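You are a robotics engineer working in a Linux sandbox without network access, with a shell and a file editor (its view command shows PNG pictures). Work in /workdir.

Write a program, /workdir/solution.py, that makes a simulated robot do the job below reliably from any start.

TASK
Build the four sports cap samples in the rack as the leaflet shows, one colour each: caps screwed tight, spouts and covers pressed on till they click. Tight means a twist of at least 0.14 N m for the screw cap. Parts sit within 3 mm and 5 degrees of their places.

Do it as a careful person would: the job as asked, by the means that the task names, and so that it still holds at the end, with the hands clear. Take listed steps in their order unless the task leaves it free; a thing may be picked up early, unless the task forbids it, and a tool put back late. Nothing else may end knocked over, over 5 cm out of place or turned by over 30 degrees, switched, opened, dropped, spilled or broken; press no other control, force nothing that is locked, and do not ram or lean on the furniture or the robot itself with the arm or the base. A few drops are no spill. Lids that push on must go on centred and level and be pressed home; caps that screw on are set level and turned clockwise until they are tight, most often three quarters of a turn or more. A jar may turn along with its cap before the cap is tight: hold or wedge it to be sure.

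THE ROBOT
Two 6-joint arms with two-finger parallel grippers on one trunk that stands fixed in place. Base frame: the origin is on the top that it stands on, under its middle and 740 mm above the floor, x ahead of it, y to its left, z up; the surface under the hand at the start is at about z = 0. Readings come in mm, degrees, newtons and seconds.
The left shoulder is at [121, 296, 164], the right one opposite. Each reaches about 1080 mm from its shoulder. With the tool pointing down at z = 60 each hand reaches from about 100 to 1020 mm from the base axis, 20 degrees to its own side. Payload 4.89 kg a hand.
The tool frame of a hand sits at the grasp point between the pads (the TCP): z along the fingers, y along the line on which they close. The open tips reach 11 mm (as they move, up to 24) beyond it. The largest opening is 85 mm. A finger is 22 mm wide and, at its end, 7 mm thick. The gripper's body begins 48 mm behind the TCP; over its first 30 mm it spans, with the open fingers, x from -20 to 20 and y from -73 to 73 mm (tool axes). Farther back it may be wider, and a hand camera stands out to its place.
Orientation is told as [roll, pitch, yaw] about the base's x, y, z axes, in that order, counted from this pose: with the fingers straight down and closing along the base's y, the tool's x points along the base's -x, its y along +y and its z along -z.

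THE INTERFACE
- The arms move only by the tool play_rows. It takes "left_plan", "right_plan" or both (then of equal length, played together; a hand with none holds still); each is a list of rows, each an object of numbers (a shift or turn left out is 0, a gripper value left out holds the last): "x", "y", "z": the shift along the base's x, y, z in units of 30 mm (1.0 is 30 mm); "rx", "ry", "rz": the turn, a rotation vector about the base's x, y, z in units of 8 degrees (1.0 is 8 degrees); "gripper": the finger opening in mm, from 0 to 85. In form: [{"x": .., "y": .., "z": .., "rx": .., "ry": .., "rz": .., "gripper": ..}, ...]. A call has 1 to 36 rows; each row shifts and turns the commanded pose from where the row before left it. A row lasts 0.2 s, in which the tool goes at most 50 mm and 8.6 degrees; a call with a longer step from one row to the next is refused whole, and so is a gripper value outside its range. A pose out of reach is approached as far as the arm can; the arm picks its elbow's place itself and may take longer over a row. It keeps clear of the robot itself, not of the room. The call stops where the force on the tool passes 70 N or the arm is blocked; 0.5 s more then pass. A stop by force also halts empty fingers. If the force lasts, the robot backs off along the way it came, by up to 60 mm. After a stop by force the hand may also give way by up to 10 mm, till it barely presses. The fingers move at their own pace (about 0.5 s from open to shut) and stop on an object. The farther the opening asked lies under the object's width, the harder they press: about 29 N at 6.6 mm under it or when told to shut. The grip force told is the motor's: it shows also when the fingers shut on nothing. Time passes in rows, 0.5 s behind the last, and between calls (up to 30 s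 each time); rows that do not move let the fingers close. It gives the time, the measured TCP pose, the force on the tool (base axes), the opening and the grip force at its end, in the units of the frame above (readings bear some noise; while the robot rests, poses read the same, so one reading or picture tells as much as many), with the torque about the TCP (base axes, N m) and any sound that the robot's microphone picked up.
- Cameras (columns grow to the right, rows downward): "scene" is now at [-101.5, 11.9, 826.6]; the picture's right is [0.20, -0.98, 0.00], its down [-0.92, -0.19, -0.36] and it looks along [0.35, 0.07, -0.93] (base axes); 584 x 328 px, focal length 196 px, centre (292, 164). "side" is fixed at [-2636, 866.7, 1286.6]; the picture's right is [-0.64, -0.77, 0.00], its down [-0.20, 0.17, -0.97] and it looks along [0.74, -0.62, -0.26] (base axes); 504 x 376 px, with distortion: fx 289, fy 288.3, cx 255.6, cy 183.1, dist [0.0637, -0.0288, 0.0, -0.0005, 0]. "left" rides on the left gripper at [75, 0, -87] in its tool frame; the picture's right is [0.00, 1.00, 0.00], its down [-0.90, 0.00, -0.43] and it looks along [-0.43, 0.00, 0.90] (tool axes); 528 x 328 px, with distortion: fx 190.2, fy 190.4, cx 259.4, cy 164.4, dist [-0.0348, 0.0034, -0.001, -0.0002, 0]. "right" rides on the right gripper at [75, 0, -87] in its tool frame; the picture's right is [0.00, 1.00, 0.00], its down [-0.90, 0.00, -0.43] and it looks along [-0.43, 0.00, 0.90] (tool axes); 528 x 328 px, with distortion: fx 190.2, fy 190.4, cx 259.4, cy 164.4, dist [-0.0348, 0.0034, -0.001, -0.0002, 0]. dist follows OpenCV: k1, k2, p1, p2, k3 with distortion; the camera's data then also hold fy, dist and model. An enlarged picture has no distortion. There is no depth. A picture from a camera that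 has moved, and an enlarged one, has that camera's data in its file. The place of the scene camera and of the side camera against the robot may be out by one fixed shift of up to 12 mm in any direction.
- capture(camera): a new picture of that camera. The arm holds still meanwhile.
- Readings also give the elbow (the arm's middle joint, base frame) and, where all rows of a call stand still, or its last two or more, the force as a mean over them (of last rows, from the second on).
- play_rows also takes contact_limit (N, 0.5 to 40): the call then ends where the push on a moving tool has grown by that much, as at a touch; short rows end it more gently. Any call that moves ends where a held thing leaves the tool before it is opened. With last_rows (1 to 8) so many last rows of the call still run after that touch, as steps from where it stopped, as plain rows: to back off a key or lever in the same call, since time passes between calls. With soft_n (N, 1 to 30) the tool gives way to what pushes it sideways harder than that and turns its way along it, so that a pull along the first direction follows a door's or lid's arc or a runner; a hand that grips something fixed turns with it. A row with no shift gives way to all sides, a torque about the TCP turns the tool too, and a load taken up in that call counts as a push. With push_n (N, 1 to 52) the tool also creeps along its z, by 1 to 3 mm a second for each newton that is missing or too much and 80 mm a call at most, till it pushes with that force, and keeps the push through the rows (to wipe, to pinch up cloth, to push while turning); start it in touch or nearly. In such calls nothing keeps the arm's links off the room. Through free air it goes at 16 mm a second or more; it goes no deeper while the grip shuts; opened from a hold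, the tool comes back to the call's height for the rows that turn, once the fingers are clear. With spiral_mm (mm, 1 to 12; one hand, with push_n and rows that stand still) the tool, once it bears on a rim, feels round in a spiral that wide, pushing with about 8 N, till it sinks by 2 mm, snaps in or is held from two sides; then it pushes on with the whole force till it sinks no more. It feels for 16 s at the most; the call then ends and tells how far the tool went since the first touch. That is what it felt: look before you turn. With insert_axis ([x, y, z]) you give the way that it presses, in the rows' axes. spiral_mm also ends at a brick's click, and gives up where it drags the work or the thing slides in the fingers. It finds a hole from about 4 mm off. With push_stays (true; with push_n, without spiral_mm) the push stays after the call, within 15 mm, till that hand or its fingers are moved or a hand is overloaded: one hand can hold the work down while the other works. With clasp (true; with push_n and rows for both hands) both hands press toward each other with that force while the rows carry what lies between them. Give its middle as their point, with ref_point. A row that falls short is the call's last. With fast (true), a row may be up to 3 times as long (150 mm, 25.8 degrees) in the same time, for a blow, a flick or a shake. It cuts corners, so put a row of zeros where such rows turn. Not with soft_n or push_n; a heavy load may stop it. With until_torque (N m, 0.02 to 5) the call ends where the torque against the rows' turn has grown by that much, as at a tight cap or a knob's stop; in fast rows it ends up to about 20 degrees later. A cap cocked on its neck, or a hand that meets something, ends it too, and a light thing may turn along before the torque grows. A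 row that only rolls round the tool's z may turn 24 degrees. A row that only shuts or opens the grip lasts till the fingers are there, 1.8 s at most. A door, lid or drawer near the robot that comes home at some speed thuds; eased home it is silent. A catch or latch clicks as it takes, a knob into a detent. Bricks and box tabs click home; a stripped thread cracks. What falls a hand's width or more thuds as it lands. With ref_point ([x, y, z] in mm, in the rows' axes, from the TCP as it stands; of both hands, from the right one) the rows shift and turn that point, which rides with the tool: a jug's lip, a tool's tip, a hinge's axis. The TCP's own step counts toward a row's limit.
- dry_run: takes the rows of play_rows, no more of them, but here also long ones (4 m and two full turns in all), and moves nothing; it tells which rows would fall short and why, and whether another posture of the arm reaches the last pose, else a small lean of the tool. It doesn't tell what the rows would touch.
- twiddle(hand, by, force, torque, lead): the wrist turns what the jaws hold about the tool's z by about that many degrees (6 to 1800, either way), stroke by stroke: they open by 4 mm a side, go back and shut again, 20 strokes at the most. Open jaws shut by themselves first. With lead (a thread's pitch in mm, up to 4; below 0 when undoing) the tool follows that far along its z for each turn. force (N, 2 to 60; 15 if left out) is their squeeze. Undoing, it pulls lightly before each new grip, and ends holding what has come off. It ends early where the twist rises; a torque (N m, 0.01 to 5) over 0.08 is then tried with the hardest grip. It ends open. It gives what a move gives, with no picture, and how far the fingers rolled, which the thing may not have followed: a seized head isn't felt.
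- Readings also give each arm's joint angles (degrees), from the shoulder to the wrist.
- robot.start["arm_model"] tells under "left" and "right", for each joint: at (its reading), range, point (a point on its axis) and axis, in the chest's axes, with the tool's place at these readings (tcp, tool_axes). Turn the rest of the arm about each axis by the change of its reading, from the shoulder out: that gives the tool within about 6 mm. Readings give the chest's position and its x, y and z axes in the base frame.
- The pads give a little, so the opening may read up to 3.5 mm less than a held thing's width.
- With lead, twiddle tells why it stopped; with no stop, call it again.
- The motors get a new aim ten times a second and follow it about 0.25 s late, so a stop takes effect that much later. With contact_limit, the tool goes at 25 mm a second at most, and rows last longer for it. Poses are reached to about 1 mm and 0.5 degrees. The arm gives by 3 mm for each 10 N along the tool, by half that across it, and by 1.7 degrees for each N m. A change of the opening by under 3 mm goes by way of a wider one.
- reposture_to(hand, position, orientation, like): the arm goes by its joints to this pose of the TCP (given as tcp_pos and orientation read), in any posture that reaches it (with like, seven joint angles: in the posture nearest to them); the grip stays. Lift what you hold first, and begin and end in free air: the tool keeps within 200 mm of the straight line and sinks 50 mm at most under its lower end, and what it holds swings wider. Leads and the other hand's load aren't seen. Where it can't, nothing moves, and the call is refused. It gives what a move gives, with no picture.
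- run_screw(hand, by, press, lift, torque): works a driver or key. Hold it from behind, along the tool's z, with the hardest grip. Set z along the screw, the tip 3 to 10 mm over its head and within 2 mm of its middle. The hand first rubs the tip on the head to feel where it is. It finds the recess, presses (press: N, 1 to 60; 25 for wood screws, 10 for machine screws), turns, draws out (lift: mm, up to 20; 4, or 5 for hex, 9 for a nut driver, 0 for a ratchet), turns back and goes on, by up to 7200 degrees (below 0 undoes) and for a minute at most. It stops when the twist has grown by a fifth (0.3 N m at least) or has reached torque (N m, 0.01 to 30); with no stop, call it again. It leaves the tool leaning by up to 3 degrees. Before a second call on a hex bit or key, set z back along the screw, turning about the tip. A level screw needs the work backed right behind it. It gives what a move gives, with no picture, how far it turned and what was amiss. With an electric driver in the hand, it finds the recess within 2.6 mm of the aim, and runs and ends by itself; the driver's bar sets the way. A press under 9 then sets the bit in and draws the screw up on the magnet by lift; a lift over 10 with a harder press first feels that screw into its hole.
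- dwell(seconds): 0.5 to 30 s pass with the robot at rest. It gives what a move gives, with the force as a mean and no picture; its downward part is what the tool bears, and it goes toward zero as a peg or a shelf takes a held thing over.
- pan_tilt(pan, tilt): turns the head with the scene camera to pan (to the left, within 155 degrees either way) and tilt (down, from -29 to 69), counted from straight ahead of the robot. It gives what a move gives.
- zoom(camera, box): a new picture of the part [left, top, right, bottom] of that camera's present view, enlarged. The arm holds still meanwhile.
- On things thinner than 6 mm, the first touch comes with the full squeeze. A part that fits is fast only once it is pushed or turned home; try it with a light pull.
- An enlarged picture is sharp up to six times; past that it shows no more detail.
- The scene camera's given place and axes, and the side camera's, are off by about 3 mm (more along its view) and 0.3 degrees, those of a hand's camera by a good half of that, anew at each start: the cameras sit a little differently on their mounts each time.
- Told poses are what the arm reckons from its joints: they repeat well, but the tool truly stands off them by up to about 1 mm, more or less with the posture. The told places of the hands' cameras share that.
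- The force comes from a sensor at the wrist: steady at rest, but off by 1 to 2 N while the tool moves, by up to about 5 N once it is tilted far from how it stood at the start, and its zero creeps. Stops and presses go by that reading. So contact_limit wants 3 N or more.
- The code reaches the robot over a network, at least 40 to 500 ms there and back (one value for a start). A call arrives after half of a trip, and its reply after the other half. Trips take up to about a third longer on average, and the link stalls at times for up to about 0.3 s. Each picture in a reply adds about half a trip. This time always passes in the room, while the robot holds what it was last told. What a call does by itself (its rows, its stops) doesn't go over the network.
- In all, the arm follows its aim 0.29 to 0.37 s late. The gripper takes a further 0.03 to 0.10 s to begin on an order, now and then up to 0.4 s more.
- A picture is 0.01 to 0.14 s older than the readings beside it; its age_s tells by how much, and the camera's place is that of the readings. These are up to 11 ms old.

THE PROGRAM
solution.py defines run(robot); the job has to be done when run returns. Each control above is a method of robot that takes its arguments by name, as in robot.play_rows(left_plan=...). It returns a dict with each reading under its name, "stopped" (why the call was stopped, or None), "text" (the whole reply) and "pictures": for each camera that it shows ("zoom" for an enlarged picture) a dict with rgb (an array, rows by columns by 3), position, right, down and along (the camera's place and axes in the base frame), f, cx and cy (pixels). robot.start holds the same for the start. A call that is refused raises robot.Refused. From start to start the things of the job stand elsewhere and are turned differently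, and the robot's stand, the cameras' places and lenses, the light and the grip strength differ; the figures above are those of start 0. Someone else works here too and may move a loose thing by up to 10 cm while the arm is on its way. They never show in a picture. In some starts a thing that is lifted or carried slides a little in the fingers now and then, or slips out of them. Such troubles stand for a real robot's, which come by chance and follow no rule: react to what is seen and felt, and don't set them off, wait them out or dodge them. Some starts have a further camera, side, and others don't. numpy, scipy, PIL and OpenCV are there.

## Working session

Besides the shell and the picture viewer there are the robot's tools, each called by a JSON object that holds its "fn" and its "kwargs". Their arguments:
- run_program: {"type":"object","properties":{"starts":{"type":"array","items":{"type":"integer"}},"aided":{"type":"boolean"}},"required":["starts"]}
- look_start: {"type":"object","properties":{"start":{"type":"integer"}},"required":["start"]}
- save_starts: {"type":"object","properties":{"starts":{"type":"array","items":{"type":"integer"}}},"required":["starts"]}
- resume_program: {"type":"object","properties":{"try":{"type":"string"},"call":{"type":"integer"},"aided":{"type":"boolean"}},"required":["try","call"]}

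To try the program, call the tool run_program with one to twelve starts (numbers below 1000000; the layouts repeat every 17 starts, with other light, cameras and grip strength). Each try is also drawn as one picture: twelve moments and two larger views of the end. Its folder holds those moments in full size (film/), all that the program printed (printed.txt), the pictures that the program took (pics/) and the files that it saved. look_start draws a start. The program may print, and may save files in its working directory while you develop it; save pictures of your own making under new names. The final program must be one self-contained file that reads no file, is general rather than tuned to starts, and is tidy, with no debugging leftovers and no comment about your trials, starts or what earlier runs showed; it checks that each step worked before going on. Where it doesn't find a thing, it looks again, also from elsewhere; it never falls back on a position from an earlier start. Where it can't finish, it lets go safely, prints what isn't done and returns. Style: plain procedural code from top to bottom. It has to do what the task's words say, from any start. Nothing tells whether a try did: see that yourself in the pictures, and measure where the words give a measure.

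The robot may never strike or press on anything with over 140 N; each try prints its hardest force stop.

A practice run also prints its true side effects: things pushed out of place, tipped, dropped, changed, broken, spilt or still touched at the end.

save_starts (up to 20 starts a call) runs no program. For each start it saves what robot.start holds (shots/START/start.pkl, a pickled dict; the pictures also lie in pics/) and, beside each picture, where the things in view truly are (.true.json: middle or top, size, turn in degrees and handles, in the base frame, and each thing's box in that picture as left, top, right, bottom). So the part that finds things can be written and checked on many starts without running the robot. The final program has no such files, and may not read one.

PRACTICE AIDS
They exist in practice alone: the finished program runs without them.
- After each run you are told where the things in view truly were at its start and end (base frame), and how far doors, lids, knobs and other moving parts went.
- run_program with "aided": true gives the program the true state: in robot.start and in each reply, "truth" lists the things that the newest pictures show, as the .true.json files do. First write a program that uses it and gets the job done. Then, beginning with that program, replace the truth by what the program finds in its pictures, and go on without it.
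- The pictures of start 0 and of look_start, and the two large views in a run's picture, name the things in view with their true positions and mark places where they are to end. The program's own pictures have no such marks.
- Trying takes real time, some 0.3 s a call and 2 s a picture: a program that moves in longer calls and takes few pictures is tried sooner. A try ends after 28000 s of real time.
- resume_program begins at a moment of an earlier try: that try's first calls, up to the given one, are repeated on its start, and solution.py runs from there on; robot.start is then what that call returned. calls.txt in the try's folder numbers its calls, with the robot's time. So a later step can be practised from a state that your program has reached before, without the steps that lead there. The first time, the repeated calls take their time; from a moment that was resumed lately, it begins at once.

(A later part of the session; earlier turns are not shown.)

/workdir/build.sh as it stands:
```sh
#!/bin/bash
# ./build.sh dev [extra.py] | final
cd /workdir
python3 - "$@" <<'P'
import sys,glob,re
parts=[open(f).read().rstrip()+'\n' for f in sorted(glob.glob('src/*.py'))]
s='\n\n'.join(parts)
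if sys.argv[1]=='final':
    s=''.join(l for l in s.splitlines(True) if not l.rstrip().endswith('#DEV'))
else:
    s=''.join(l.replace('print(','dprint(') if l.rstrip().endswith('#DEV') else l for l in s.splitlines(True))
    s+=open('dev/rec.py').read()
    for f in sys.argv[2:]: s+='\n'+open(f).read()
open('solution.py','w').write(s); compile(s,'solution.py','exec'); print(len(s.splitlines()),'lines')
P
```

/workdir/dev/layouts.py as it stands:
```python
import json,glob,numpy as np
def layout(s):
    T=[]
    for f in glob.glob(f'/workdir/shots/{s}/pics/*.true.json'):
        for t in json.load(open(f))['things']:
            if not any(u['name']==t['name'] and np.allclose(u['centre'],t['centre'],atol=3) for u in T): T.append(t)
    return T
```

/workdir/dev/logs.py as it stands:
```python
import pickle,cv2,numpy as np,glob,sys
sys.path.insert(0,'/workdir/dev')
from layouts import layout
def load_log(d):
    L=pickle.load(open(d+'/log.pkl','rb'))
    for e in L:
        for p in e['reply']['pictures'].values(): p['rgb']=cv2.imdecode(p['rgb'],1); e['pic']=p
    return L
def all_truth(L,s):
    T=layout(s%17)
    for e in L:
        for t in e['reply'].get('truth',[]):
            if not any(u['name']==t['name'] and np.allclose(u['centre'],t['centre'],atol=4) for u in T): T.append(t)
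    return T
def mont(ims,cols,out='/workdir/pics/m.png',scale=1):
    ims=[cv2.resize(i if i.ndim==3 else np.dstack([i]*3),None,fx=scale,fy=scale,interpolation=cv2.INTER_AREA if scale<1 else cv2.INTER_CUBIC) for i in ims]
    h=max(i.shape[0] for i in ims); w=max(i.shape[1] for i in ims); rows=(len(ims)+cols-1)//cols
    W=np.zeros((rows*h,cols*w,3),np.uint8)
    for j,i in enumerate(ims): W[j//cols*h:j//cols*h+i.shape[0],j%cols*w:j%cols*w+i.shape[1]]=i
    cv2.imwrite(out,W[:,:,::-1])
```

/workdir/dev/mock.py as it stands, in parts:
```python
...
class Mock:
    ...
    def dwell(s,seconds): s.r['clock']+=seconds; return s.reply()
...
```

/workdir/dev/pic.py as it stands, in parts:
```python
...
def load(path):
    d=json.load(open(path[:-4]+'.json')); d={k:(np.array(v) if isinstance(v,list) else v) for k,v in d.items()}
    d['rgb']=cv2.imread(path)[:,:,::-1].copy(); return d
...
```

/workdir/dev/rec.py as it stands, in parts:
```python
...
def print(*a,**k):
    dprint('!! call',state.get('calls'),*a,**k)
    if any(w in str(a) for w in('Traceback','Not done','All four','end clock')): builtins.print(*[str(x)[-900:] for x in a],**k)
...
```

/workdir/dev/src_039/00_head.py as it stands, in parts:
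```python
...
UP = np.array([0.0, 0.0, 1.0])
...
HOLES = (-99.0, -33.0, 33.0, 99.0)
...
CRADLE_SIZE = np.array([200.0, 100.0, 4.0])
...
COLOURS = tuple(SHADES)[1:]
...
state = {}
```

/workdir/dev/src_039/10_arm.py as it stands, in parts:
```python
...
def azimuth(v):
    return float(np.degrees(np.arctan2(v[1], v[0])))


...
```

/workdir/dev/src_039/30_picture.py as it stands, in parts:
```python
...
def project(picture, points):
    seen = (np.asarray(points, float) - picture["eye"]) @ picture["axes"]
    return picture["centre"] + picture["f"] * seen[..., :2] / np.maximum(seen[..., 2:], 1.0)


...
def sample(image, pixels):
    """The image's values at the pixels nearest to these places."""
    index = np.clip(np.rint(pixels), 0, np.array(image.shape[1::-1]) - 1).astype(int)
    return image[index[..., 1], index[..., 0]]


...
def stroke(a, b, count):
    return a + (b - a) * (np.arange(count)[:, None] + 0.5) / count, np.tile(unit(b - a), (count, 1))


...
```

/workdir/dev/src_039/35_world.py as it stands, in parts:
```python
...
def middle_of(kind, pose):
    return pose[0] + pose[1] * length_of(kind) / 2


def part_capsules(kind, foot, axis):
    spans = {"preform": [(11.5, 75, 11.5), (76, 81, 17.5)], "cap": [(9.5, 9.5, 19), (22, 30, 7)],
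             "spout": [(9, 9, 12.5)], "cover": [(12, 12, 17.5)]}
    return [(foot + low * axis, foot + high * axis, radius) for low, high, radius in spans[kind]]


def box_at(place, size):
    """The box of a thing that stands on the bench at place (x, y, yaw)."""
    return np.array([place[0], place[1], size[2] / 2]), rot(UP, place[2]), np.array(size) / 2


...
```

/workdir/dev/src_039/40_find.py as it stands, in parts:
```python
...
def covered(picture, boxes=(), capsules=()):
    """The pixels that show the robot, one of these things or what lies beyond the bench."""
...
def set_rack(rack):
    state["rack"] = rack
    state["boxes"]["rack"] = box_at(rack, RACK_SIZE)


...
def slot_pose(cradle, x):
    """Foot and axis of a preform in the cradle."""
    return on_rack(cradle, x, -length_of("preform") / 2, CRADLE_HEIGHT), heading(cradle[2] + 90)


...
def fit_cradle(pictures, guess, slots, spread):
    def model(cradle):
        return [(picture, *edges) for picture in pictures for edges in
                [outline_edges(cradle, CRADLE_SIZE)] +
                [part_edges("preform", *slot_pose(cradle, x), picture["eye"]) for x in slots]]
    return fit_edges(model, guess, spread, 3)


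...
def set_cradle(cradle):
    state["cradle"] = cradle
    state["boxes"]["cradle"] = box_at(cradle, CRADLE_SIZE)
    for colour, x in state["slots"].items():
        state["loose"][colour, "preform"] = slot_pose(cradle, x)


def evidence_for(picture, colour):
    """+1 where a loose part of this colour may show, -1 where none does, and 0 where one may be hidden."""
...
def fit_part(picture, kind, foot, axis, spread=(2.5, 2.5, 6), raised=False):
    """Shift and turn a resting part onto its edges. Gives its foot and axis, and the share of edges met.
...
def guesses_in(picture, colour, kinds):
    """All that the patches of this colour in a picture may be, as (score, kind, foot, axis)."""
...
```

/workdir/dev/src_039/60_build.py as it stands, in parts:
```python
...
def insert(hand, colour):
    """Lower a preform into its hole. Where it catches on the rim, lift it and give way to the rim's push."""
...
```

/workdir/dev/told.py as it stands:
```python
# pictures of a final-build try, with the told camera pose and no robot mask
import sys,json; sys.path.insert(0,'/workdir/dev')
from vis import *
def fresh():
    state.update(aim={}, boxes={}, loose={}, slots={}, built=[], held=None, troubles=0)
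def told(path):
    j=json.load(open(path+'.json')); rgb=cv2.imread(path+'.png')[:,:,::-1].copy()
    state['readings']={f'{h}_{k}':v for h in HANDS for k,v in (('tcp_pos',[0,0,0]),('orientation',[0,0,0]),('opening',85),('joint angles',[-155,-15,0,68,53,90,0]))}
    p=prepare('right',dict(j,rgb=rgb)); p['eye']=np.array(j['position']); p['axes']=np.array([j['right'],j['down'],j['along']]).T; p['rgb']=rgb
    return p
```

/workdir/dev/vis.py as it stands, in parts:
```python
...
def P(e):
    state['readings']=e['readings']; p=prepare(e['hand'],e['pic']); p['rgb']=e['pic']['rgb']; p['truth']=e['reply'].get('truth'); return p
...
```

View /tmp/m.png

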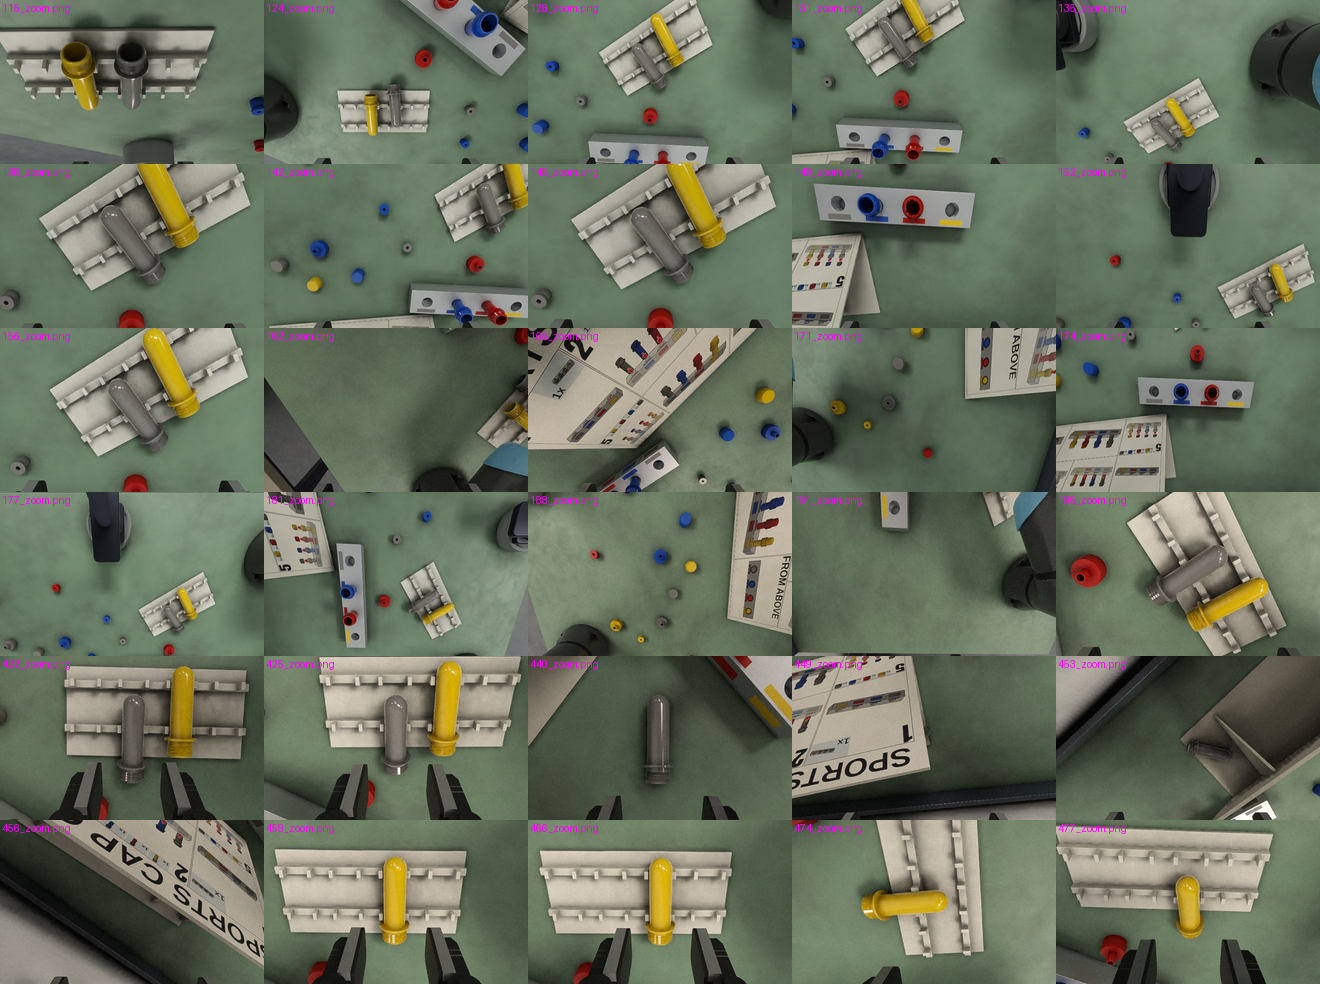

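```bash
cd /workdir; python3 - <<'P'
import glob,os,json
D='runs/040_start590127'
calls=[l.split() for l in open(D+'/calls.txt')]
z=[c for c in calls if c[3]=='zoom']
p=sorted(glob.glob(D+'/pics/*_zoom.json'))
print(len(z),len(p))
import numpy as np
for c,f in zip(z,p):
    n=int(os.path.basename(f)[:3])
    if 110<n<200 or 410<n<515:
        j=json.load(open(f)); print(n,'call',c[0],c[1],np.round(j['position']),np.round(j['along'],2))
P
cat > solution.py <<'E'
import numpy as np
def run(robot):
    r=robot.dwell(seconds=0.5)
    for h in ('left','right'): print(h,r[h+'_tcp_pos'],r[h+'_orientation'],r[h+'_opening'],r[h+'_joint angles'])
    for c in ('scene','left','right'):
        r=robot.capture(camera=c)
        for t in r['truth']:
            if 'preform' in t['name'] or 'leaflet' in t['name']: print(c,{k:v for k,v in t.items() if k!='box'})
E
```

```text
161 161
111 call 89 232.6 [433. -24. 164.] [-0.14  0.99 -0.08]
115 call 92 239.8 [399. 278. 186.] [-0.78 -0.47 -0.41]
124 call 100 253.5 [322. 231. 386.] [-0.37 -0.22 -0.9 ]
128 call 103 271.4 [182. 191. 386.] [ 0.43  0.01 -0.9 ]
131 call 106 281.3 [225. 220. 387.] [ 0.42  0.01 -0.91]
135 call 109 290.3 [ 34. 219. 388.] [ 0.42  0.01 -0.91]
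138 call 112 299.1 [149. 170. 272.] [ 0.42  0.01 -0.91]
142 call 115 309.5 [224.  -1. 388.] [ 0.42  0.01 -0.91]
145 call 118 320.0 [146. 168. 273.] [ 0.42  0.01 -0.91]
149 call 121 332.0 [415. 219. 388.] [ 0.42  0.01 -0.91]
152 call 124 340.1 [ 35.  -1. 388.] [ 0.42  0.01 -0.91]
156 call 127 348.6 [139. 164. 273.] [ 0.42  0.01 -0.91]
162 call 132 374.4 [368. 407. 387.] [-0.39  0.18 -0.9 ]
165 call 135 386.9 [548. -50. 388.] [-0.33  0.28 -0.9 ]
171 call 140 406.6 [ 399. -326.  488.] [-0.   -0.42 -0.91]
174 call 143 412.9 [424. 149. 488.] [ 0.42  0.   -0.91]
177 call 146 417.1 [ 75.  50. 488.] [ 0.42  0.   -0.91]
181 call 149 421.9 [300.  75. 488.] [-0.01  0.42 -0.91]
188 call 155 449.3 [ 299. -177.  487.] [ 0.01 -0.43 -0.9 ]
191 call 158 457.2 [350. 373. 487.] [-0.    0.43 -0.9 ]
195 call 161 488.2 [223.  95. 272.] [-0.01  0.43 -0.9 ]
198 call 164 502.9 [144. 109. 256.] [ 0.34  0.26 -0.9 ]
412 call 361 1390.9 [ 298. -175.  488.] [ 0.   -0.43 -0.9 ]
415 call 364 1398.7 [350. 374. 487.] [-0.01  0.43 -0.9 ]
418 call 367 1429.2 [232.  86. 272.] [-0.    0.43 -0.9 ]
422 call 370 1443.0 [217. 151. 278.] [ 0.08  0.05 -1.  ]
425 call 373 1457.5 [145. 111. 256.] [ 0.37  0.22 -0.9 ]
440 call 388 1490.8 [546. 216. 278.] [ 0.07  0.07 -1.  ]
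449 call 397 1508.7 [565. 110. 388.] [ 0.43 -0.05 -0.9 ]
453 call 400 1518.8 [701.  55. 388.] [-0.34  0.26 -0.9 ]
456 call 403 1528.3 [620. -47. 387.] [ 0.34  0.27 -0.9 ]
459 call 406 1539.2 [ 95. 139. 258.] [ 0.37  0.22 -0.91]
466 call 413 1549.8 [ 95. 136. 258.] [ 0.36  0.23 -0.9 ]
474 call 421 1565.3 [172.  98. 257.] [-0.22  0.37 -0.9 ]
477 call 424 1571.7 [ 41.  91. 227.] [ 0.59  0.4  -0.7 ]
484 call 431 1583.7 [100. 130. 258.] [ 0.35  0.25 -0.9 ]
488 call 435 1597.0 [ 400. -325.  486.] [-0.   -0.43 -0.9 ]
492 call 438 1603.3 [425. 150. 487.] [ 0.43  0.   -0.9 ]
495 call 441 1607.5 [ 75.  50. 487.] [ 0.43  0.   -0.9 ]
498 call 444 1612.4 [300.  75. 487.] [ 0.    0.43 -0.9 ]
504 call 450 1639.8 [ 299. -176.  487.] [ 0.01 -0.43 -0.9 ]
507 call 453 1647.6 [350. 374. 487.] [-0.    0.43 -0.9 ]
510 call 456 1680.6 [399. 274. 487.] [-0.    0.43 -0.9 ]
513 call 459 1686.3 [  74. -102.  487.] [ 0.43  0.01 -0.9 ]
```

{"fn": "resume_program", "kwargs": {"try": "040_start590127", "call": 112, "aided": true}}

```text
start 590127: the program ran to its end; ended at 301 s after 4 calls; force stops 0; side effects: none; picture: runs/041_start590127/film.png
truly, at the start (base frame, mm): sample rack middle [413.0, 169.0, 21.0], turned 88.0 degrees; preform middle [204.0, 159.0, 24.0], turned -59.0 degrees; preform middle [151.0, 245.0, 24.0], turned -59.0 degrees; preform middle [230.0, 116.0, 24.0], turned -59.0 degrees; preform middle [177.0, 203.0, 24.0], turned -59.0 degrees; screw cap middle [309.0, -334.0, 17.0], turned -68.0 degrees; dust cover middle [339.0, -251.0, 12.0], turned -17.0 degrees; screw cap middle [303.0, -160.0, 17.0], turned 132.0 degrees; dust cover middle [361.0, -83.0, 12.0], turned -167.0 degrees; screw cap middle [330.0, 172.0, 17.0], turned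 -42.0 degrees; dust cover middle [410.0, -468.0, 12.0], turned 54.0 degrees; dust cover middle [383.0, -183.0, 12.0], turned 171.0 degrees; leaflet middle [579.0, -105.0, 133.0], turned -84.0 degrees
truly, at the end (base frame, mm): sample rack middle [413.0, 169.0, 21.0], turned 88.0 degrees; preform middle [222.0, 172.0, 23.0], turned -52.0 degrees; preform middle [412.0, 136.0, 55.0], turned -1.0 degrees; preform middle [414.0, 202.0, 55.0], turned 15.0 degrees; preform middle [177.0, 203.0, 23.0], turned -59.0 degrees; screw cap middle [309.0, -334.0, 17.0], turned -68.0 degrees; spout middle [296.0, 23.0, 9.0], turned 120.0 degrees; dust cover middle [339.0, -251.0, 12.0], turned -17.0 degrees; screw cap middle [303.0, -160.0, 17.0], turned 132.0 degrees; spout middle [226.0, -23.0, 9.0], turned 129.0 degrees; dust cover middle [361.0, -83.0, 12.0], turned -167.0 degrees; screw cap middle [330.0, 172.0, 17.0], turned -42.0 degrees; spout middle [137.0, -156.0, 9.0], turned 91.0 degrees; dust cover middle [410.0, -468.0, 12.0], turned 54.0 degrees; screw cap middle [171.0, -345.0, 17.0], turned 2.0 degrees; dust cover middle [383.0, -183.0, 12.0], turned 171.0 degrees
left [-159.0, 670.0, 568.0] [0.2, -0.1, 155.3] 35.5 [-154.9, -14.9, 0.0, 68.1, 53.2, 90.2, 0.5]
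right [224.7, 171.0, 185.2] [0.0, 0.3, 0.9] 85.0 [61.7, 18.3, 0.0, 92.7, 110.7, 89.7, 60.8]
scene {'name': 'preform', 'centre': [222.0, 172.0, 23.0], 'size': [33.0, 33.0, 93.0], 'yaw': -52.0, 'tilt': 97, 'foot_top_z': [-2.0, 49.0]}
scene {'name': 'preform', 'centre': [177.0, 203.0, 23.0], 'size': [33.0, 33.0, 93.0], 'yaw': -59.0, 'tilt': 90, 'foot_top_z': [6.0, 41.0]}
scene {'name': 'preform cradle', 'centre': [191.0, 182.0, 12.0], 'size': [200.0, 100.0, 23.0], 'yaw': -59.0, 'tilt': 0, 'foot_top_z': [0.0, 23.0]}
left {'name': 'preform', 'centre': [222.0, 172.0, 23.0], 'size': [33.0, 33.0, 93.0], 'yaw': -52.0, 'tilt': 97, 'foot_top_z': [-2.0, 49.0]}
left {'name': 'preform', 'centre': [177.0, 203.0, 23.0], 'size': [33.0, 33.0, 93.0], 'yaw': -59.0, 'tilt': 90, 'foot_top_z': [6.0, 41.0]}
left {'name': 'preform cradle', 'centre': [191.0, 182.0, 12.0], 'size': [200.0, 100.0, 23.0], 'yaw': -59.0, 'tilt': 0, 'foot_top_z': [0.0, 23.0]}
right {'name': 'preform', 'centre': [222.0, 172.0, 23.0], 'size': [33.0, 33.0, 93.0], 'yaw': -52.0, 'tilt': 97, 'foot_top_z': [-2.0, 49.0]}
right {'name': 'preform', 'centre': [412.0, 136.0, 55.0], 'size': [33.0, 33.0, 93.0], 'yaw': -1.0, 'tilt': 0, 'foot_top_z': [8.0, 101.0]}
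right {'name': 'preform', 'centre': [414.0, 202.0, 55.0], 'size': [33.0, 33.0, 93.0], 'yaw': 15.0, 'tilt': 0, 'foot_top_z': [8.0, 101.0]}
right {'name': 'preform', 'centre': [177.0, 203.0, 23.0], 'size': [33.0, 33.0, 93.0], 'yaw': -59.0, 'tilt': 90, 'foot_top_z': [6.0, 41.0]}
```

{"fn": "resume_program", "kwargs": {"try": "040_start590127", "call": 409, "aided": true}}

```text
start 590127: the program ran to its end; ended at 1544 s after 4 calls; force stops 1, the hardest at 93 N; side effects: none; picture: runs/042_start590127/film.png
truly, at the start (base frame, mm): sample rack middle [413.0, 169.0, 21.0], turned 88.0 degrees; preform middle [204.0, 159.0, 24.0], turned -59.0 degrees; preform middle [151.0, 245.0, 24.0], turned -59.0 degrees; preform middle [230.0, 116.0, 24.0], turned -59.0 degrees; preform middle [177.0, 203.0, 24.0], turned -59.0 degrees; screw cap middle [309.0, -334.0, 17.0], turned -68.0 degrees; dust cover middle [339.0, -251.0, 12.0], turned -17.0 degrees; screw cap middle [303.0, -160.0, 17.0], turned 132.0 degrees; dust cover middle [361.0, -83.0, 12.0], turned -167.0 degrees; screw cap middle [330.0, 172.0, 17.0], turned -42.0 degrees; dust cover middle [410.0, -468.0, 12.0], turned 54.0 degrees; dust cover middle [383.0, -183.0, 12.0], turned 171.0 degrees; leaflet middle [579.0, -105.0, 133.0], turned -84.0 degrees
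truly, at the end (base frame, mm): sample rack middle [351.0, 159.0, 21.0], turned 66.0 degrees; preform middle [311.0, 69.0, 55.0], turned 7.0 degrees; preform middle [338.0, 129.0, 55.0], turned -23.0 degrees; preform middle [365.0, 189.0, 55.0], turned -7.0 degrees; preform middle [185.0, 194.0, 23.0], turned -59.0 degrees; screw cap middle [309.0, -334.0, 17.0], turned -68.0 degrees; screw cap middle [303.0, -160.0, 17.0], turned 132.0 degrees; screw cap middle [310.0, 176.0, 17.0], turned -50.0 degrees; dust cover middle [410.0, -468.0, 12.0], turned 54.0 degrees; screw cap middle [171.0, -345.0, 17.0], turned 2.0 degrees; preform cradle middle [199.0, 173.0, 12.0], turned -59.0 degrees
left [60.0, 21.1, 88.1] [57.8, -68.1, 51.7] 32.4 [69.7, 42.2, 0.0, 86.5, 50.1, 88.9, 161.4]
right [-158.5, -669.0, 568.6] [0.3, 0.0, -155.1] 85.0 [-155.4, -15.1, 0.0, 68.0, 53.0, 89.7, -0.3]
scene {'name': 'preform', 'centre': [311.0, 69.0, 55.0], 'size': [33.0, 33.0, 93.0], 'yaw': 7.0, 'tilt': 0, 'foot_top_z': [8.0, 101.0]}
scene {'name': 'preform', 'centre': [338.0, 129.0, 55.0], 'size': [33.0, 33.0, 93.0], 'yaw': -23.0, 'tilt': 0, 'foot_top_z': [8.0, 101.0]}
scene {'name': 'preform', 'centre': [365.0, 189.0, 55.0], 'size': [33.0, 33.0, 93.0], 'yaw': -7.0, 'tilt': 0, 'foot_top_z': [8.0, 101.0]}
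scene {'name': 'preform', 'centre': [185.0, 194.0, 23.0], 'size': [33.0, 33.0, 93.0], 'yaw': -59.0, 'tilt': 90, 'foot_top_z': [4.0, 42.0]}
left {'name': 'preform', 'centre': [311.0, 69.0, 55.0], 'size': [33.0, 33.0, 93.0], 'yaw': 7.0, 'tilt': 0, 'foot_top_z': [8.0, 101.0]}
left {'name': 'preform', 'centre': [338.0, 129.0, 55.0], 'size': [33.0, 33.0, 93.0], 'yaw': -23.0, 'tilt': 0, 'foot_top_z': [8.0, 101.0]}
left {'name': 'preform', 'centre': [365.0, 189.0, 55.0], 'size': [33.0, 33.0, 93.0], 'yaw': -7.0, 'tilt': 0, 'foot_top_z': [8.0, 101.0]}
left {'name': 'preform', 'centre': [185.0, 194.0, 23.0], 'size': [33.0, 33.0, 93.0], 'yaw': -59.0, 'tilt': 90, 'foot_top_z': [4.0, 42.0]}
right {'name': 'preform', 'centre': [311.0, 69.0, 55.0], 'size': [33.0, 33.0, 93.0], 'yaw': 7.0, 'tilt': 0, 'foot_top_z': [8.0, 101.0]}
right {'name': 'preform', 'centre': [338.0, 129.0, 55.0], 'size': [33.0, 33.0, 93.0], 'yaw': -23.0, 'tilt': 0, 'foot_top_z': [8.0, 101.0]}
right {'name': 'preform', 'centre': [365.0, 189.0, 55.0], 'size': [33.0, 33.0, 93.0], 'yaw': -7.0, 'tilt': 0, 'foot_top_z': [8.0, 101.0]}
right {'name': 'preform', 'centre': [185.0, 194.0, 23.0], 'size': [33.0, 33.0, 93.0], 'yaw': -59.0, 'tilt': 90, 'foot_top_z': [4.0, 42.0]}
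right {'name': 'preform cradle', 'centre': [199.0, 173.0, 12.0], 'size': [200.0, 100.0, 23.0], 'yaw': -59.0, 'tilt': 0, 'foot_top_z': [0.0, 23.0]}
```

```bash
cd /workdir; export OMP_NUM_THREADS=1 OPENBLAS_NUM_THREADS=1; ./build.sh final >/dev/null; cat dev/vis.py | head -30; cat > dev/t_tmp.py <<'E'
import sys; sys.path.insert(0,'/workdir/dev')
from told import *
D='/workdir/runs/040_start590127/pics/'
state['mount']={'right':np.zeros(6),'left':np.zeros(6)}
def setup():
    fresh(); state['holes']=dict(zip(COLOURS,HOLES)); set_rack(np.array([413,169,88.])); state['slots']={'yellow':-25.0}
    set_cradle(np.array([191,182,-59.])); state['built']=[('blue','preform'),('red','preform')]
setup(); print(np.round(middle_of('preform',state['loose']['yellow','preform'])))
for n in (124,128,131,135,138,142,145,152,156,177,181,195,198,202,205,208,212,215,218,222,225,228,418,422,425):
    setup(); p=told(D+'%03d_zoom'%n)
    g=sorted([x for x in guesses_in(p,'grey',['preform'])],key=lambda x:-x[0])[:3]
    print(n,np.round(p['eye']),' | '.join('%.2f %s az%.0f sl%.0f'%(s,np.round(middle_of(k,(f,a))),azimuth(a),np.degrees(np.arcsin(a[2]))) for s,k,f,a in g))
for n in (115,422,425,459,466,474):
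    setup(); p=told(D+'%03d_zoom'%n)
    for sp in ((6,6,2),(14,14,3)):
        c,met=fit_cradle([p],state['cradle'],[-25.0],sp); *pose,pm=fit_part(p,'preform',*slot_pose(c,-25.0),(2,2,1))
        print(n,sp,np.round(c,1),round(met,2),np.round(middle_of('preform',pose),1),round(pm,2))
E
python3 dev/t_tmp.py
```

```text
import sys; sys.path.insert(0,'/workdir/dev')
from logs import *
import os
for f in sorted(os.listdir('/workdir/src')):
    if f.endswith('.py'): exec(compile(open('/workdir/src/'+f).read(),f,'exec'))
NOM=np.r_[75,0,-87,Rotation.from_matrix(np.array([[0,1,0],[-0.9028,0,-0.4301],[-0.4301,0,0.9028]]).T).as_rotvec(degrees=True)]
state['mount']={h:NOM.copy() for h in HANDS}
def P(e):
    state['readings']=e['readings']; p=prepare(e['hand'],e['pic']); p['rgb']=e['pic']['rgb']; p['truth']=e['reply'].get('truth'); return p
def overlay(pic,edges,scale=2,im=None,col=(255,0,255)):
    if im is None: im=cv2.resize(pic['rgb'],None,fx=scale,fy=scale,interpolation=cv2.INTER_CUBIC)
    pts,_,vis=edges; px=project(pic,pts); vis=vis&~hidden(pic['eye'],pts,pic['robot'])
    for x,y in (px[vis]+.5)*scale-.5: cv2.circle(im,(int(x*8),int(y*8)),7,col,-1,cv2.LINE_AA,3)
    return im
def crop(im,pic,P3,r,scale):
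    x,y=((project(pic,P3)+.5)*scale).astype(int); im=cv2.copyMakeBorder(im,r,r,r,r,0); return im[y:y+2*r,x:x+2*r]
[178. 203.  24.]
124 [322. 231. 386.] 0.71 [-10. 264.  14.] az-69 sl4
128 [182. 191. 386.] 
131 [225. 220. 387.] 0.95 [482. -48.  14.] az-86 sl4 | 0.94 [470. -31.  32.] az-96 sl22 | 0.88 [472. -55.  33.] az96 sl1
135 [ 34. 219. 388.] 1.20 [222. 173.  21.] az36 sl-7 | 1.19 [223. 172.  19.] az38 sl-3 | 1.18 [216. 172.  29.] az39 sl0
138 [149. 170. 272.] 0.81 [216. 169.  36.] az43 sl-4
142 [224.  -1. 388.] 1.07 [217. 170.  32.] az35 sl-4 | 1.04 [ 488. -108.   14.] az-86 sl3 | 0.99 [487. -98.  14.] az98 sl4
145 [146. 168. 273.] 0.82 [216. 169.  36.] az43 sl-3
152 [ 35.  -1. 388.] 1.26 [209. 165.  38.] az36 sl-3 | 1.22 [212. 167.  34.] az36 sl-1 | 1.20 [213. 168.  31.] az36 sl-0
156 [139. 164. 273.] 0.83 [215. 169.  38.] az43 sl-4
177 [ 75.  50. 488.] 1.13 [212. 168.  38.] az36 sl-2 | 1.04 [182. 185.  14.] az29 sl4 | 0.95 [181. 184.  16.] az29 sl4
181 [300.  75. 488.] 0.74 [-77. 290.  14.] az88 sl4
195 [223.  95. 272.] 1.15 [219. 169.  28.] az37 sl-13 | 1.06 [217. 165.  33.] az36 sl-7 | 1.05 [217. 169.  21.] az30 sl10
198 [144. 109. 256.] 1.05 [217. 168.  28.] az36 sl-2 | 0.79 [241. 172.  14.] az-130 sl4 | 0.76 [234. 169.  14.] az51 sl4
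202 [276. 117. 388.] 1.24 [220. 168.  27.] az35 sl-7 | 1.21 [220. 169.  25.] az35 sl-7 | 1.16 [222. 168.  31.] az38 sl-18
205 [276. 119. 273.] 1.19 [221. 169.  25.] az36 sl-7 | 1.08 [221. 168.  27.] az38 sl-16 | 1.01 [223. 167.  34.] az33 sl1
208 [209.  75. 258.] 1.12 [221. 167.  30.] az38 sl-13 | 1.08 [219. 168.  24.] az34 sl-2 | 1.05 [218. 165.  29.] az35 sl-4
212 [166. 112. 257.] 1.01 [217. 168.  29.] az35 sl-1 | 0.75 [227. 168.  25.] az54 sl-15
215 [150. 188. 388.] 
218 [276. 116. 389.] 1.17 [220. 168.  27.] az35 sl-7 | 1.15 [220. 168.  26.] az36 sl-8
222 [274. 118. 274.] 1.14 [221. 168.  26.] az36 sl-7 | 1.04 [222. 167.  32.] az34 sl-1 | 1.04 [222. 168.  27.] az38 sl-16
225 [164. 113. 256.] 1.17 [220. 170.  26.] az36 sl-7 | 1.04 [216. 167.  30.] az35 sl-2 | 0.78 [228. 166.  28.] az50 sl-18
228 [218. 167. 278.] 
418 [232.  86. 272.] 1.19 [233. 163.  26.] az32 sl-17 | 1.07 [234. 163.  26.] az27 sl-1 | 1.05 [231. 164.  22.] az22 sl13
422 [217. 151. 278.] 1.15 [235. 166.  27.] az30 sl-17 | 1.06 [234. 165.  20.] az30 sl-7 | 1.02 [234. 165.  20.] az30 sl-7
425 [145. 111. 256.] 1.26 [234. 165.  25.] az31 sl-13 | 0.91 [238. 160.  14.] az44 sl4 | 0.85 [235. 158.  34.] az45 sl-22
115 (6, 6, 2) [192.2 182.8 -58.9] 0.57 [178.1 203.4  24. ] 0.66
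115 (14, 14, 3) [192.2 182.8 -58.9] 0.57 [178.1 203.4  24. ] 0.66
422 (6, 6, 2) [195.8 177.  -59.5] 0.46 [185.7 195.   24. ] 0.5
422 (14, 14, 3) [198.1 173.3 -59.6] 0.59 [183.8 194.   24. ] 0.67
425 (6, 6, 2) [196.1 177.1 -59.5] 0.4 [183.9 194.2  24. ] 0.82
425 (14, 14, 3) [196.9 172.8 -58.8] 0.67 [183.9 194.2  24. ] 0.82
459 (6, 6, 2) [196.  176.4 -59.5] 0.44 [184.3 193.7  24. ] 0.82
459 (14, 14, 3) [198.1 172.7 -59.2] 0.54 [184.4 193.7  24. ] 0.82
466 (6, 6, 2) [195.9 176.3 -59.4] 0.47 [184.2 193.5  24. ] 0.81
466 (14, 14, 3) [197.3 172.2 -58.8] 0.66 [184.2 193.5  24. ] 0.81
474 (6, 6, 2) [197.9 176.3 -60. ] 0.32 [187.  195.4  24. ] 0.31
474 (14, 14, 3) [205.4 175.2 -55.9] 0.47 [193.2 197.   24. ] 0.43
```

```bash
cd /workdir; export OMP_NUM_THREADS=1 OPENBLAS_NUM_THREADS=1; sed -n '373,431p' runs/040_start590127/calls.txt | awk '{printf "%s:%s%s ", $1,$2,($4=="zoom"?"Z":"")}'; echo; sed -n '92,100p' runs/040_start590127/calls.txt | awk '{printf "%s:%s%s ", $1,$2,($4=="zoom"?"Z":"")}'; echo; cat > dev/t_tmp.py <<'E'
import sys; sys.path.insert(0,'/workdir/dev')
from told import *
D='/workdir/runs/040_start590127/pics/'
state['mount']={'right':np.zeros(6),'left':np.zeros(6)}
def setup():
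    fresh(); state['holes']=dict(zip(COLOURS,HOLES)); set_rack(np.array([413,169,88.])); state['slots']={'yellow':-25.0}
    set_cradle(np.array([191,182,-59.])); state['built']=[('blue','preform'),('red','preform')]
rows=[]
for n in (124,128,138,156,195,228):
    setup(); p=told(D+'%03d_zoom'%n); ev=evidence_for(p,'grey')
    rows.append(np.hstack([p['rgb'],np.dstack([((ev+1)*127).astype(np.uint8)]*3)]))
im=np.vstack([np.hstack(rows[i:i+2]) for i in (0,2,4)])
cv2.imwrite('/tmp/m.png',cv2.resize(im,None,fx=.6,fy=.6,interpolation=cv2.INTER_AREA)[:,:,::-1])
E
python3 dev/t_tmp.py
```

```text
373:1457.5Z 374:1466.3 375:1469.1 376:1470.3 377:1472.0 378:1473.0 379:1475.8 380:1476.8 381:1478.6 382:1482.3 383:1483.4 384:1485.0 385:1486.6 386:1489.6 387:1490.6 388:1490.8Z 389:1494.1 390:1497.1 391:1498.3 392:1500.2 393:1501.2 394:1504.6 395:1507.6 396:1508.6 397:1508.7Z 398:1517.7 399:1518.7 400:1518.8Z 401:1527.1 402:1528.1 403:1528.3Z 404:1538.1 405:1539.1 406:1539.2Z 407:1541.1 408:1543.8 409:1544.7 410:1546.5 411:1548.7 412:1549.7 413:1549.8Z 414:1551.7 415:1554.4 416:1555.6 417:1557.2 418:1558.9 419:1564.2 420:1565.2 421:1565.3Z 422:1570.5 423:1571.5 424:1571.7Z 425:1573.5 426:1576.2 427:1577.2 428:1579.0 429:1582.5 430:1583.5 431:1583.7Z 
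92:239.8Z 93:242.1 94:245.4 95:246.6 96:249.0 97:249.9 98:252.4 99:253.4 100:253.5Z 
```

View /tmp/m.png

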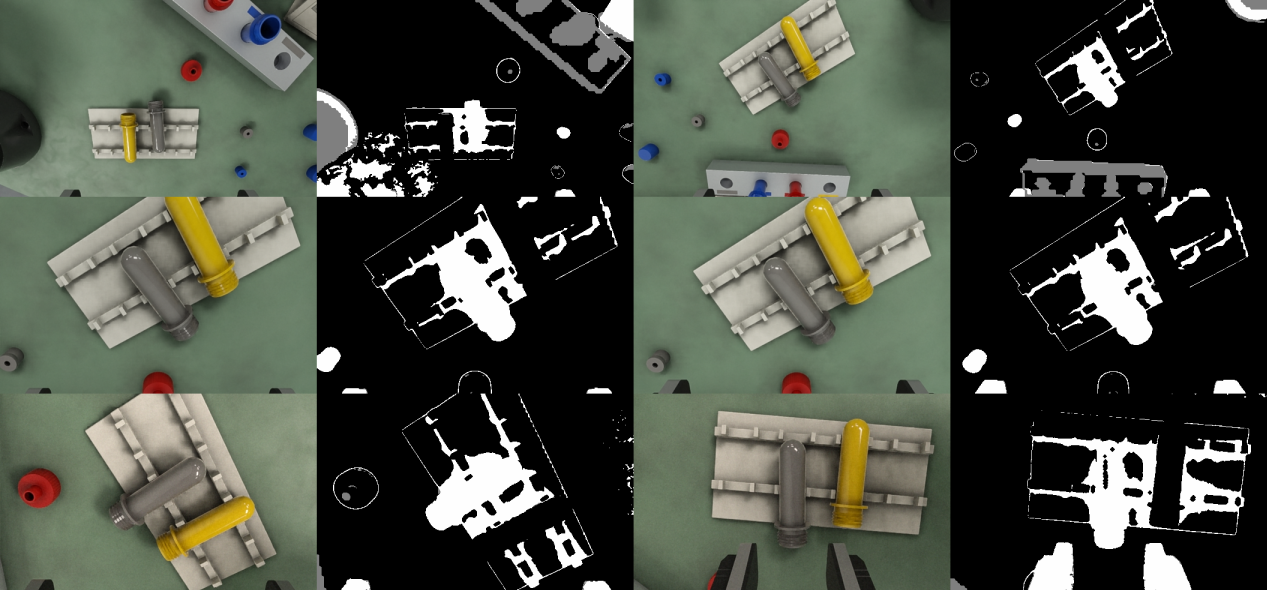

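```bash
cd /workdir; export OMP_NUM_THREADS=1 OPENBLAS_NUM_THREADS=1; cat dev/logs.py | head -20; cat > dev/t_tmp.py <<'E'
import sys,glob,pickle; sys.path.insert(0,'/workdir/dev')
from vis import *
for d in sorted(glob.glob('/workdir/runs/034_*')+glob.glob('/workdir/runs/038_*')):
    L=pickle.load(open(d+'/log.pkl','rb')); out=[]; mets=[]
    for e in L:
        s=e['state']
        if 'locate' not in e['tag'] or 'cradle' not in s['boxes'] or not s['slots']: continue
        pic=dict(e['reply']['pictures']['zoom']); pic['rgb']=cv2.imdecode(pic['rgb'],1); e['pic']=pic
        state.update(s); p=P(e)
        seen=s['last_seen']; col=[c for c,x in s['slots'].items() if np.linalg.norm(middle_of('preform',slot_pose(s['cradle'],x))-seen)<8]
        if not col: continue
        c,met=fit_cradle([p],s['cradle'],s['slots'].values(),(6,6,2)); *pose,pm=fit_part(p,'preform',*slot_pose(c,s['slots'][col[0]]),(2,2,1))
        c2,met2=fit_cradle([p],s['cradle'],s['slots'].values(),(14,14,3))
        mets.append('%.2f/%.2f/%.2f(%.0f)'%(met,pm,met2,np.hypot(*(c2-c)[:2])))
        if 'grey' not in s['slots'] or out: continue
        sm=cv2.GaussianBlur(p['rgb'].astype(np.float32),(0,0),0.9); lg=np.log(sm+12); hue=lg[...,2]-lg[...,0]
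        caps=[k for x in s['slots'].values() for k in part_capsules('preform',*slot_pose(c,x))]
        reg=covered(p,[box_at(c,CRADLE_SIZE-[10,10,0])])&~covered(p,[],[(a,b,r+3) for a,b,r in caps])
        own=reg&(p['label']==1)
        if own.sum()<100: continue
        top=np.percentile(p['light'][own],70); pale=own&(p['light']>0.72*top); dark=own&~pale; ref=np.median(hue[pale])
        f,a=slot_pose(c,s['slots']['grey']); body=stroke(f+12*a,f+68*a,30)[0]; pts=np.concatenate([body+k*np.cross(UP,a) for k in range(-8,9,2)]); px=project(p,pts)
        q=lambda v: np.round(np.percentile(v,[10,50,90]),2) if len(v) else None
        out.append(f'ref {ref:.2f} pale {q(hue[pale]-ref)} dark {q(hue[dark]-ref)} grey {q(sample(hue,px)-ref)} light {q(sample(p["light"],px)/top)}')
    print(d[-12:],*out,*mets)
E
python3 dev/t_tmp.py
```

```text
import pickle,cv2,numpy as np,glob,sys
sys.path.insert(0,'/workdir/dev')
from layouts import layout
def load_log(d):
    L=pickle.load(open(d+'/log.pkl','rb'))
    for e in L:
        for p in e['reply']['pictures'].values(): p['rgb']=cv2.imdecode(p['rgb'],1); e['pic']=p
    return L
def all_truth(L,s):
    T=layout(s%17)
    for e in L:
        for t in e['reply'].get('truth',[]):
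            if not any(u['name']==t['name'] and np.allclose(u['centre'],t['centre'],atol=4) for u in T): T.append(t)
    return T
def mont(ims,cols,out='/workdir/pics/m.png',scale=1):
    ims=[cv2.resize(i if i.ndim==3 else np.dstack([i]*3),None,fx=scale,fy=scale,interpolation=cv2.INTER_AREA if scale<1 else cv2.INTER_CUBIC) for i in ims]
    h=max(i.shape[0] for i in ims); w=max(i.shape[1] for i in ims); rows=(len(ims)+cols-1)//cols
    W=np.zeros((rows*h,cols*w,3),np.uint8)
    for j,i in enumerate(ims): W[j//cols*h:j//cols*h+i.shape[0],j%cols*w:j%cols*w+i.shape[1]]=i
    cv2.imwrite(out,W[:,:,::-1])
034_start340 ref -0.08 pale [-0.01  0.    0.01] dark [-0.06 -0.02  0.  ] grey [-0.03  0.02  0.04] light [0.68 0.98 1.25] 0.63/0.69/0.63(0) 0.51/0.61/0.52(0) 0.60/0.70/0.60(0) 0.50/0.71/0.51(0)
034_start341 ref 0.07 pale [-0.02  0.    0.02] dark [-0.05 -0.01  0.03] grey [-0.03  0.02  0.04] light [0.78 1.03 1.59] 0.59/0.64/0.59(0) 0.61/0.61/0.60(0) 0.61/0.67/0.61(0) 0.54/0.75/0.54(0)
034_start342 ref -0.06 pale [-0.02  0.    0.02] dark [-0.06 -0.04 -0.01] grey [-0.04 -0.    0.01] light [0.42 0.64 0.73] 0.52/0.56/0.52(0) 0.66/0.68/0.66(0) 0.59/0.70/0.58(0) 0.53/0.68/0.55(0)
034_start343 ref 0.08 pale [-0.01  0.    0.01] dark [-0.04 -0.01  0.01] grey [-0.03  0.02  0.03] light [0.58 0.82 1.17] 0.68/0.73/0.68(0) 0.66/0.72/0.67(0) 0.62/0.70/0.63(0) 0.52/0.69/0.52(0)
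034_start347 ref -0.03 pale [-0.01  0.    0.01] dark [-0.05 -0.02  0.01] grey [-0.04  0.02  0.03] light [0.61 0.82 1.1 ] 0.67/0.73/0.67(0) 0.67/0.71/0.66(0) 0.61/0.69/0.61(0) 0.64/0.69/0.64(0)
034_start350 ref -0.05 pale [-0.02  0.    0.02] dark [-0.05 -0.03  0.  ] grey [-0.07  0.01  0.05] light [0.59 0.78 1.41] 0.62/0.65/0.63(0) 0.57/0.67/0.57(0) 0.58/0.72/0.58(0) 0.53/0.65/0.53(0)
034_start351 ref -0.03 pale [-0.02  0.    0.01] dark [-0.05 -0.03 -0.  ] grey [-0.03  0.02  0.03] light [0.63 0.86 1.45] 0.59/0.60/0.59(0) 0.63/0.73/0.63(0) 0.60/0.61/0.60(0) 0.47/0.59/0.47(0)
034_start352 ref -0.10 pale [-0.02  0.    0.02] dark [-0.05 -0.03  0.  ] grey [-0.11  0.01  0.05] light [0.51 0.76 0.93] 0.64/0.75/0.63(0) 0.54/0.65/0.54(0) 0.64/0.88/0.64(0) 0.62/0.71/0.61(0)
034_start353 ref -0.07 pale [-0.02  0.    0.02] dark [-0.05 -0.03 -0.01] grey [-0.05  0.02  0.04] light [0.59 0.82 1.16] 0.63/0.75/0.63(0) 0.67/0.75/0.67(0) 0.62/0.72/0.62(0) 0.62/0.73/0.62(0)
034_start354 ref 0.01 pale [-0.01  0.    0.02] dark [-0.05 -0.02  0.  ] grey [-0.05  0.02  0.03] light [0.61 0.81 0.98] 0.65/0.73/0.66(0) 0.66/0.55/0.66(0) 0.61/0.75/0.61(0) 0.53/0.68/0.53(0)
034_start355 ref -0.05 pale [-0.02  0.    0.02] dark [-0.06 -0.03 -0.01] grey [-0.05  0.02  0.04] light [0.57 0.75 1.08] 0.64/0.72/0.64(0) 0.65/0.70/0.64(0) 0.62/0.70/0.62(0) 0.62/0.69/0.62(0)
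034_start356 ref 0.07 pale [-0.01  0.    0.01] dark [-0.04 -0.02  0.  ] grey [-0.08  0.01  0.02] light [0.61 0.8  1.16] 0.60/0.59/0.59(0) 0.59/0.60/0.59(0) 0.59/0.66/0.59(0) 0.48/0.58/0.49(0)
038_start408 ref -0.17 pale [-0.02  0.    0.03] dark [-0.07 -0.03 -0.  ] grey [-0.04  0.02  0.08] light [0.71 0.99 1.29] 0.57/0.60/0.57(0) 0.63/0.73/0.63(0) 0.63/0.62/0.63(0) 0.57/0.66/0.57(0)
038_start409 ref 0.09 pale [-0.03  0.    0.02] dark [-0.07 -0.04 -0.01] grey [-0.04 -0.01  0.01] light [0.39 0.63 0.74] 0.49/0.50/0.49(0) 0.62/0.71/0.62(0) 0.61/0.69/0.61(0) 0.50/0.64/0.49(0)
038_start410 ref 0.03 pale [-0.01  0.    0.01] dark [-0.04 -0.02  0.  ] grey [-0.04  0.02  0.03] light [0.57 0.72 0.83] 0.60/0.61/0.60(0) 0.62/0.68/0.62(0) 0.62/0.64/0.61(0) 0.50/0.61/0.51(0)
038_start412 ref -0.10 pale [-0.01  0.    0.02] dark [-0.05 -0.03 -0.01] grey [-0.07  0.01  0.03] light [0.56 0.79 0.93] 0.62/0.66/0.62(0) 0.66/0.72/0.66(0) 0.57/0.71/0.57(0) 0.48/0.59/0.51(0)
038_start413 ref -0.13 pale [-0.01  0.    0.01] dark [-0.05 -0.02  0.  ] grey [-0.05  0.02  0.04] light [0.58 0.78 1.14] 0.69/0.75/0.69(0) 0.63/0.67/0.63(0) 0.68/0.81/0.68(0) 0.60/0.74/0.61(0)
038_start414 ref -0.05 pale [-0.02  0.    0.01] dark [-0.05 -0.02  0.01] grey [-0.04  0.01  0.05] light [0.6  0.78 1.35] 0.60/0.64/0.59(0) 0.65/0.71/0.65(0) 0.52/0.46/0.52(0) 0.55/0.64/0.54(0)
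038_start416 ref -0.07 pale [-0.02  0.    0.02] dark [-0.04 -0.02  0.01] grey [-0.03  0.02  0.05] light [0.66 0.85 1.44] 0.65/0.69/0.65(0) 0.64/0.71/0.64(0) 0.65/0.69/0.66(0) 0.57/0.79/0.57(0)
038_start418 ref 0.03 pale [-0.02  0.    0.02] dark [-0.04 -0.02 -0.01] grey [-0.05  0.02  0.04] light [0.67 0.83 1.37] 0.68/0.74/0.68(0) 0.64/0.71/0.64(0) 0.48/0.57/0.48(0) 0.46/0.56/0.48(0)
038_start419 ref -0.13 pale [-0.02  0.    0.03] dark [-0.07 -0.04 -0.01] grey [-0.03  0.01  0.09] light [0.56 0.83 1.46] 0.61/0.65/0.61(0) 0.70/0.81/0.70(0) 0.64/0.80/0.64(0) 0.53/0.71/0.53(0)
038_start420 ref -0.30 pale [-0.02  0.    0.02] dark [-0.07 -0.04 -0.02] grey [-0.11  0.01  0.04] light [0.52 0.76 0.9 ] 0.60/0.72/0.60(0) 0.52/0.58/0.52(0) 0.59/0.70/0.59(0) 0.70/0.71/0.70(0)
```

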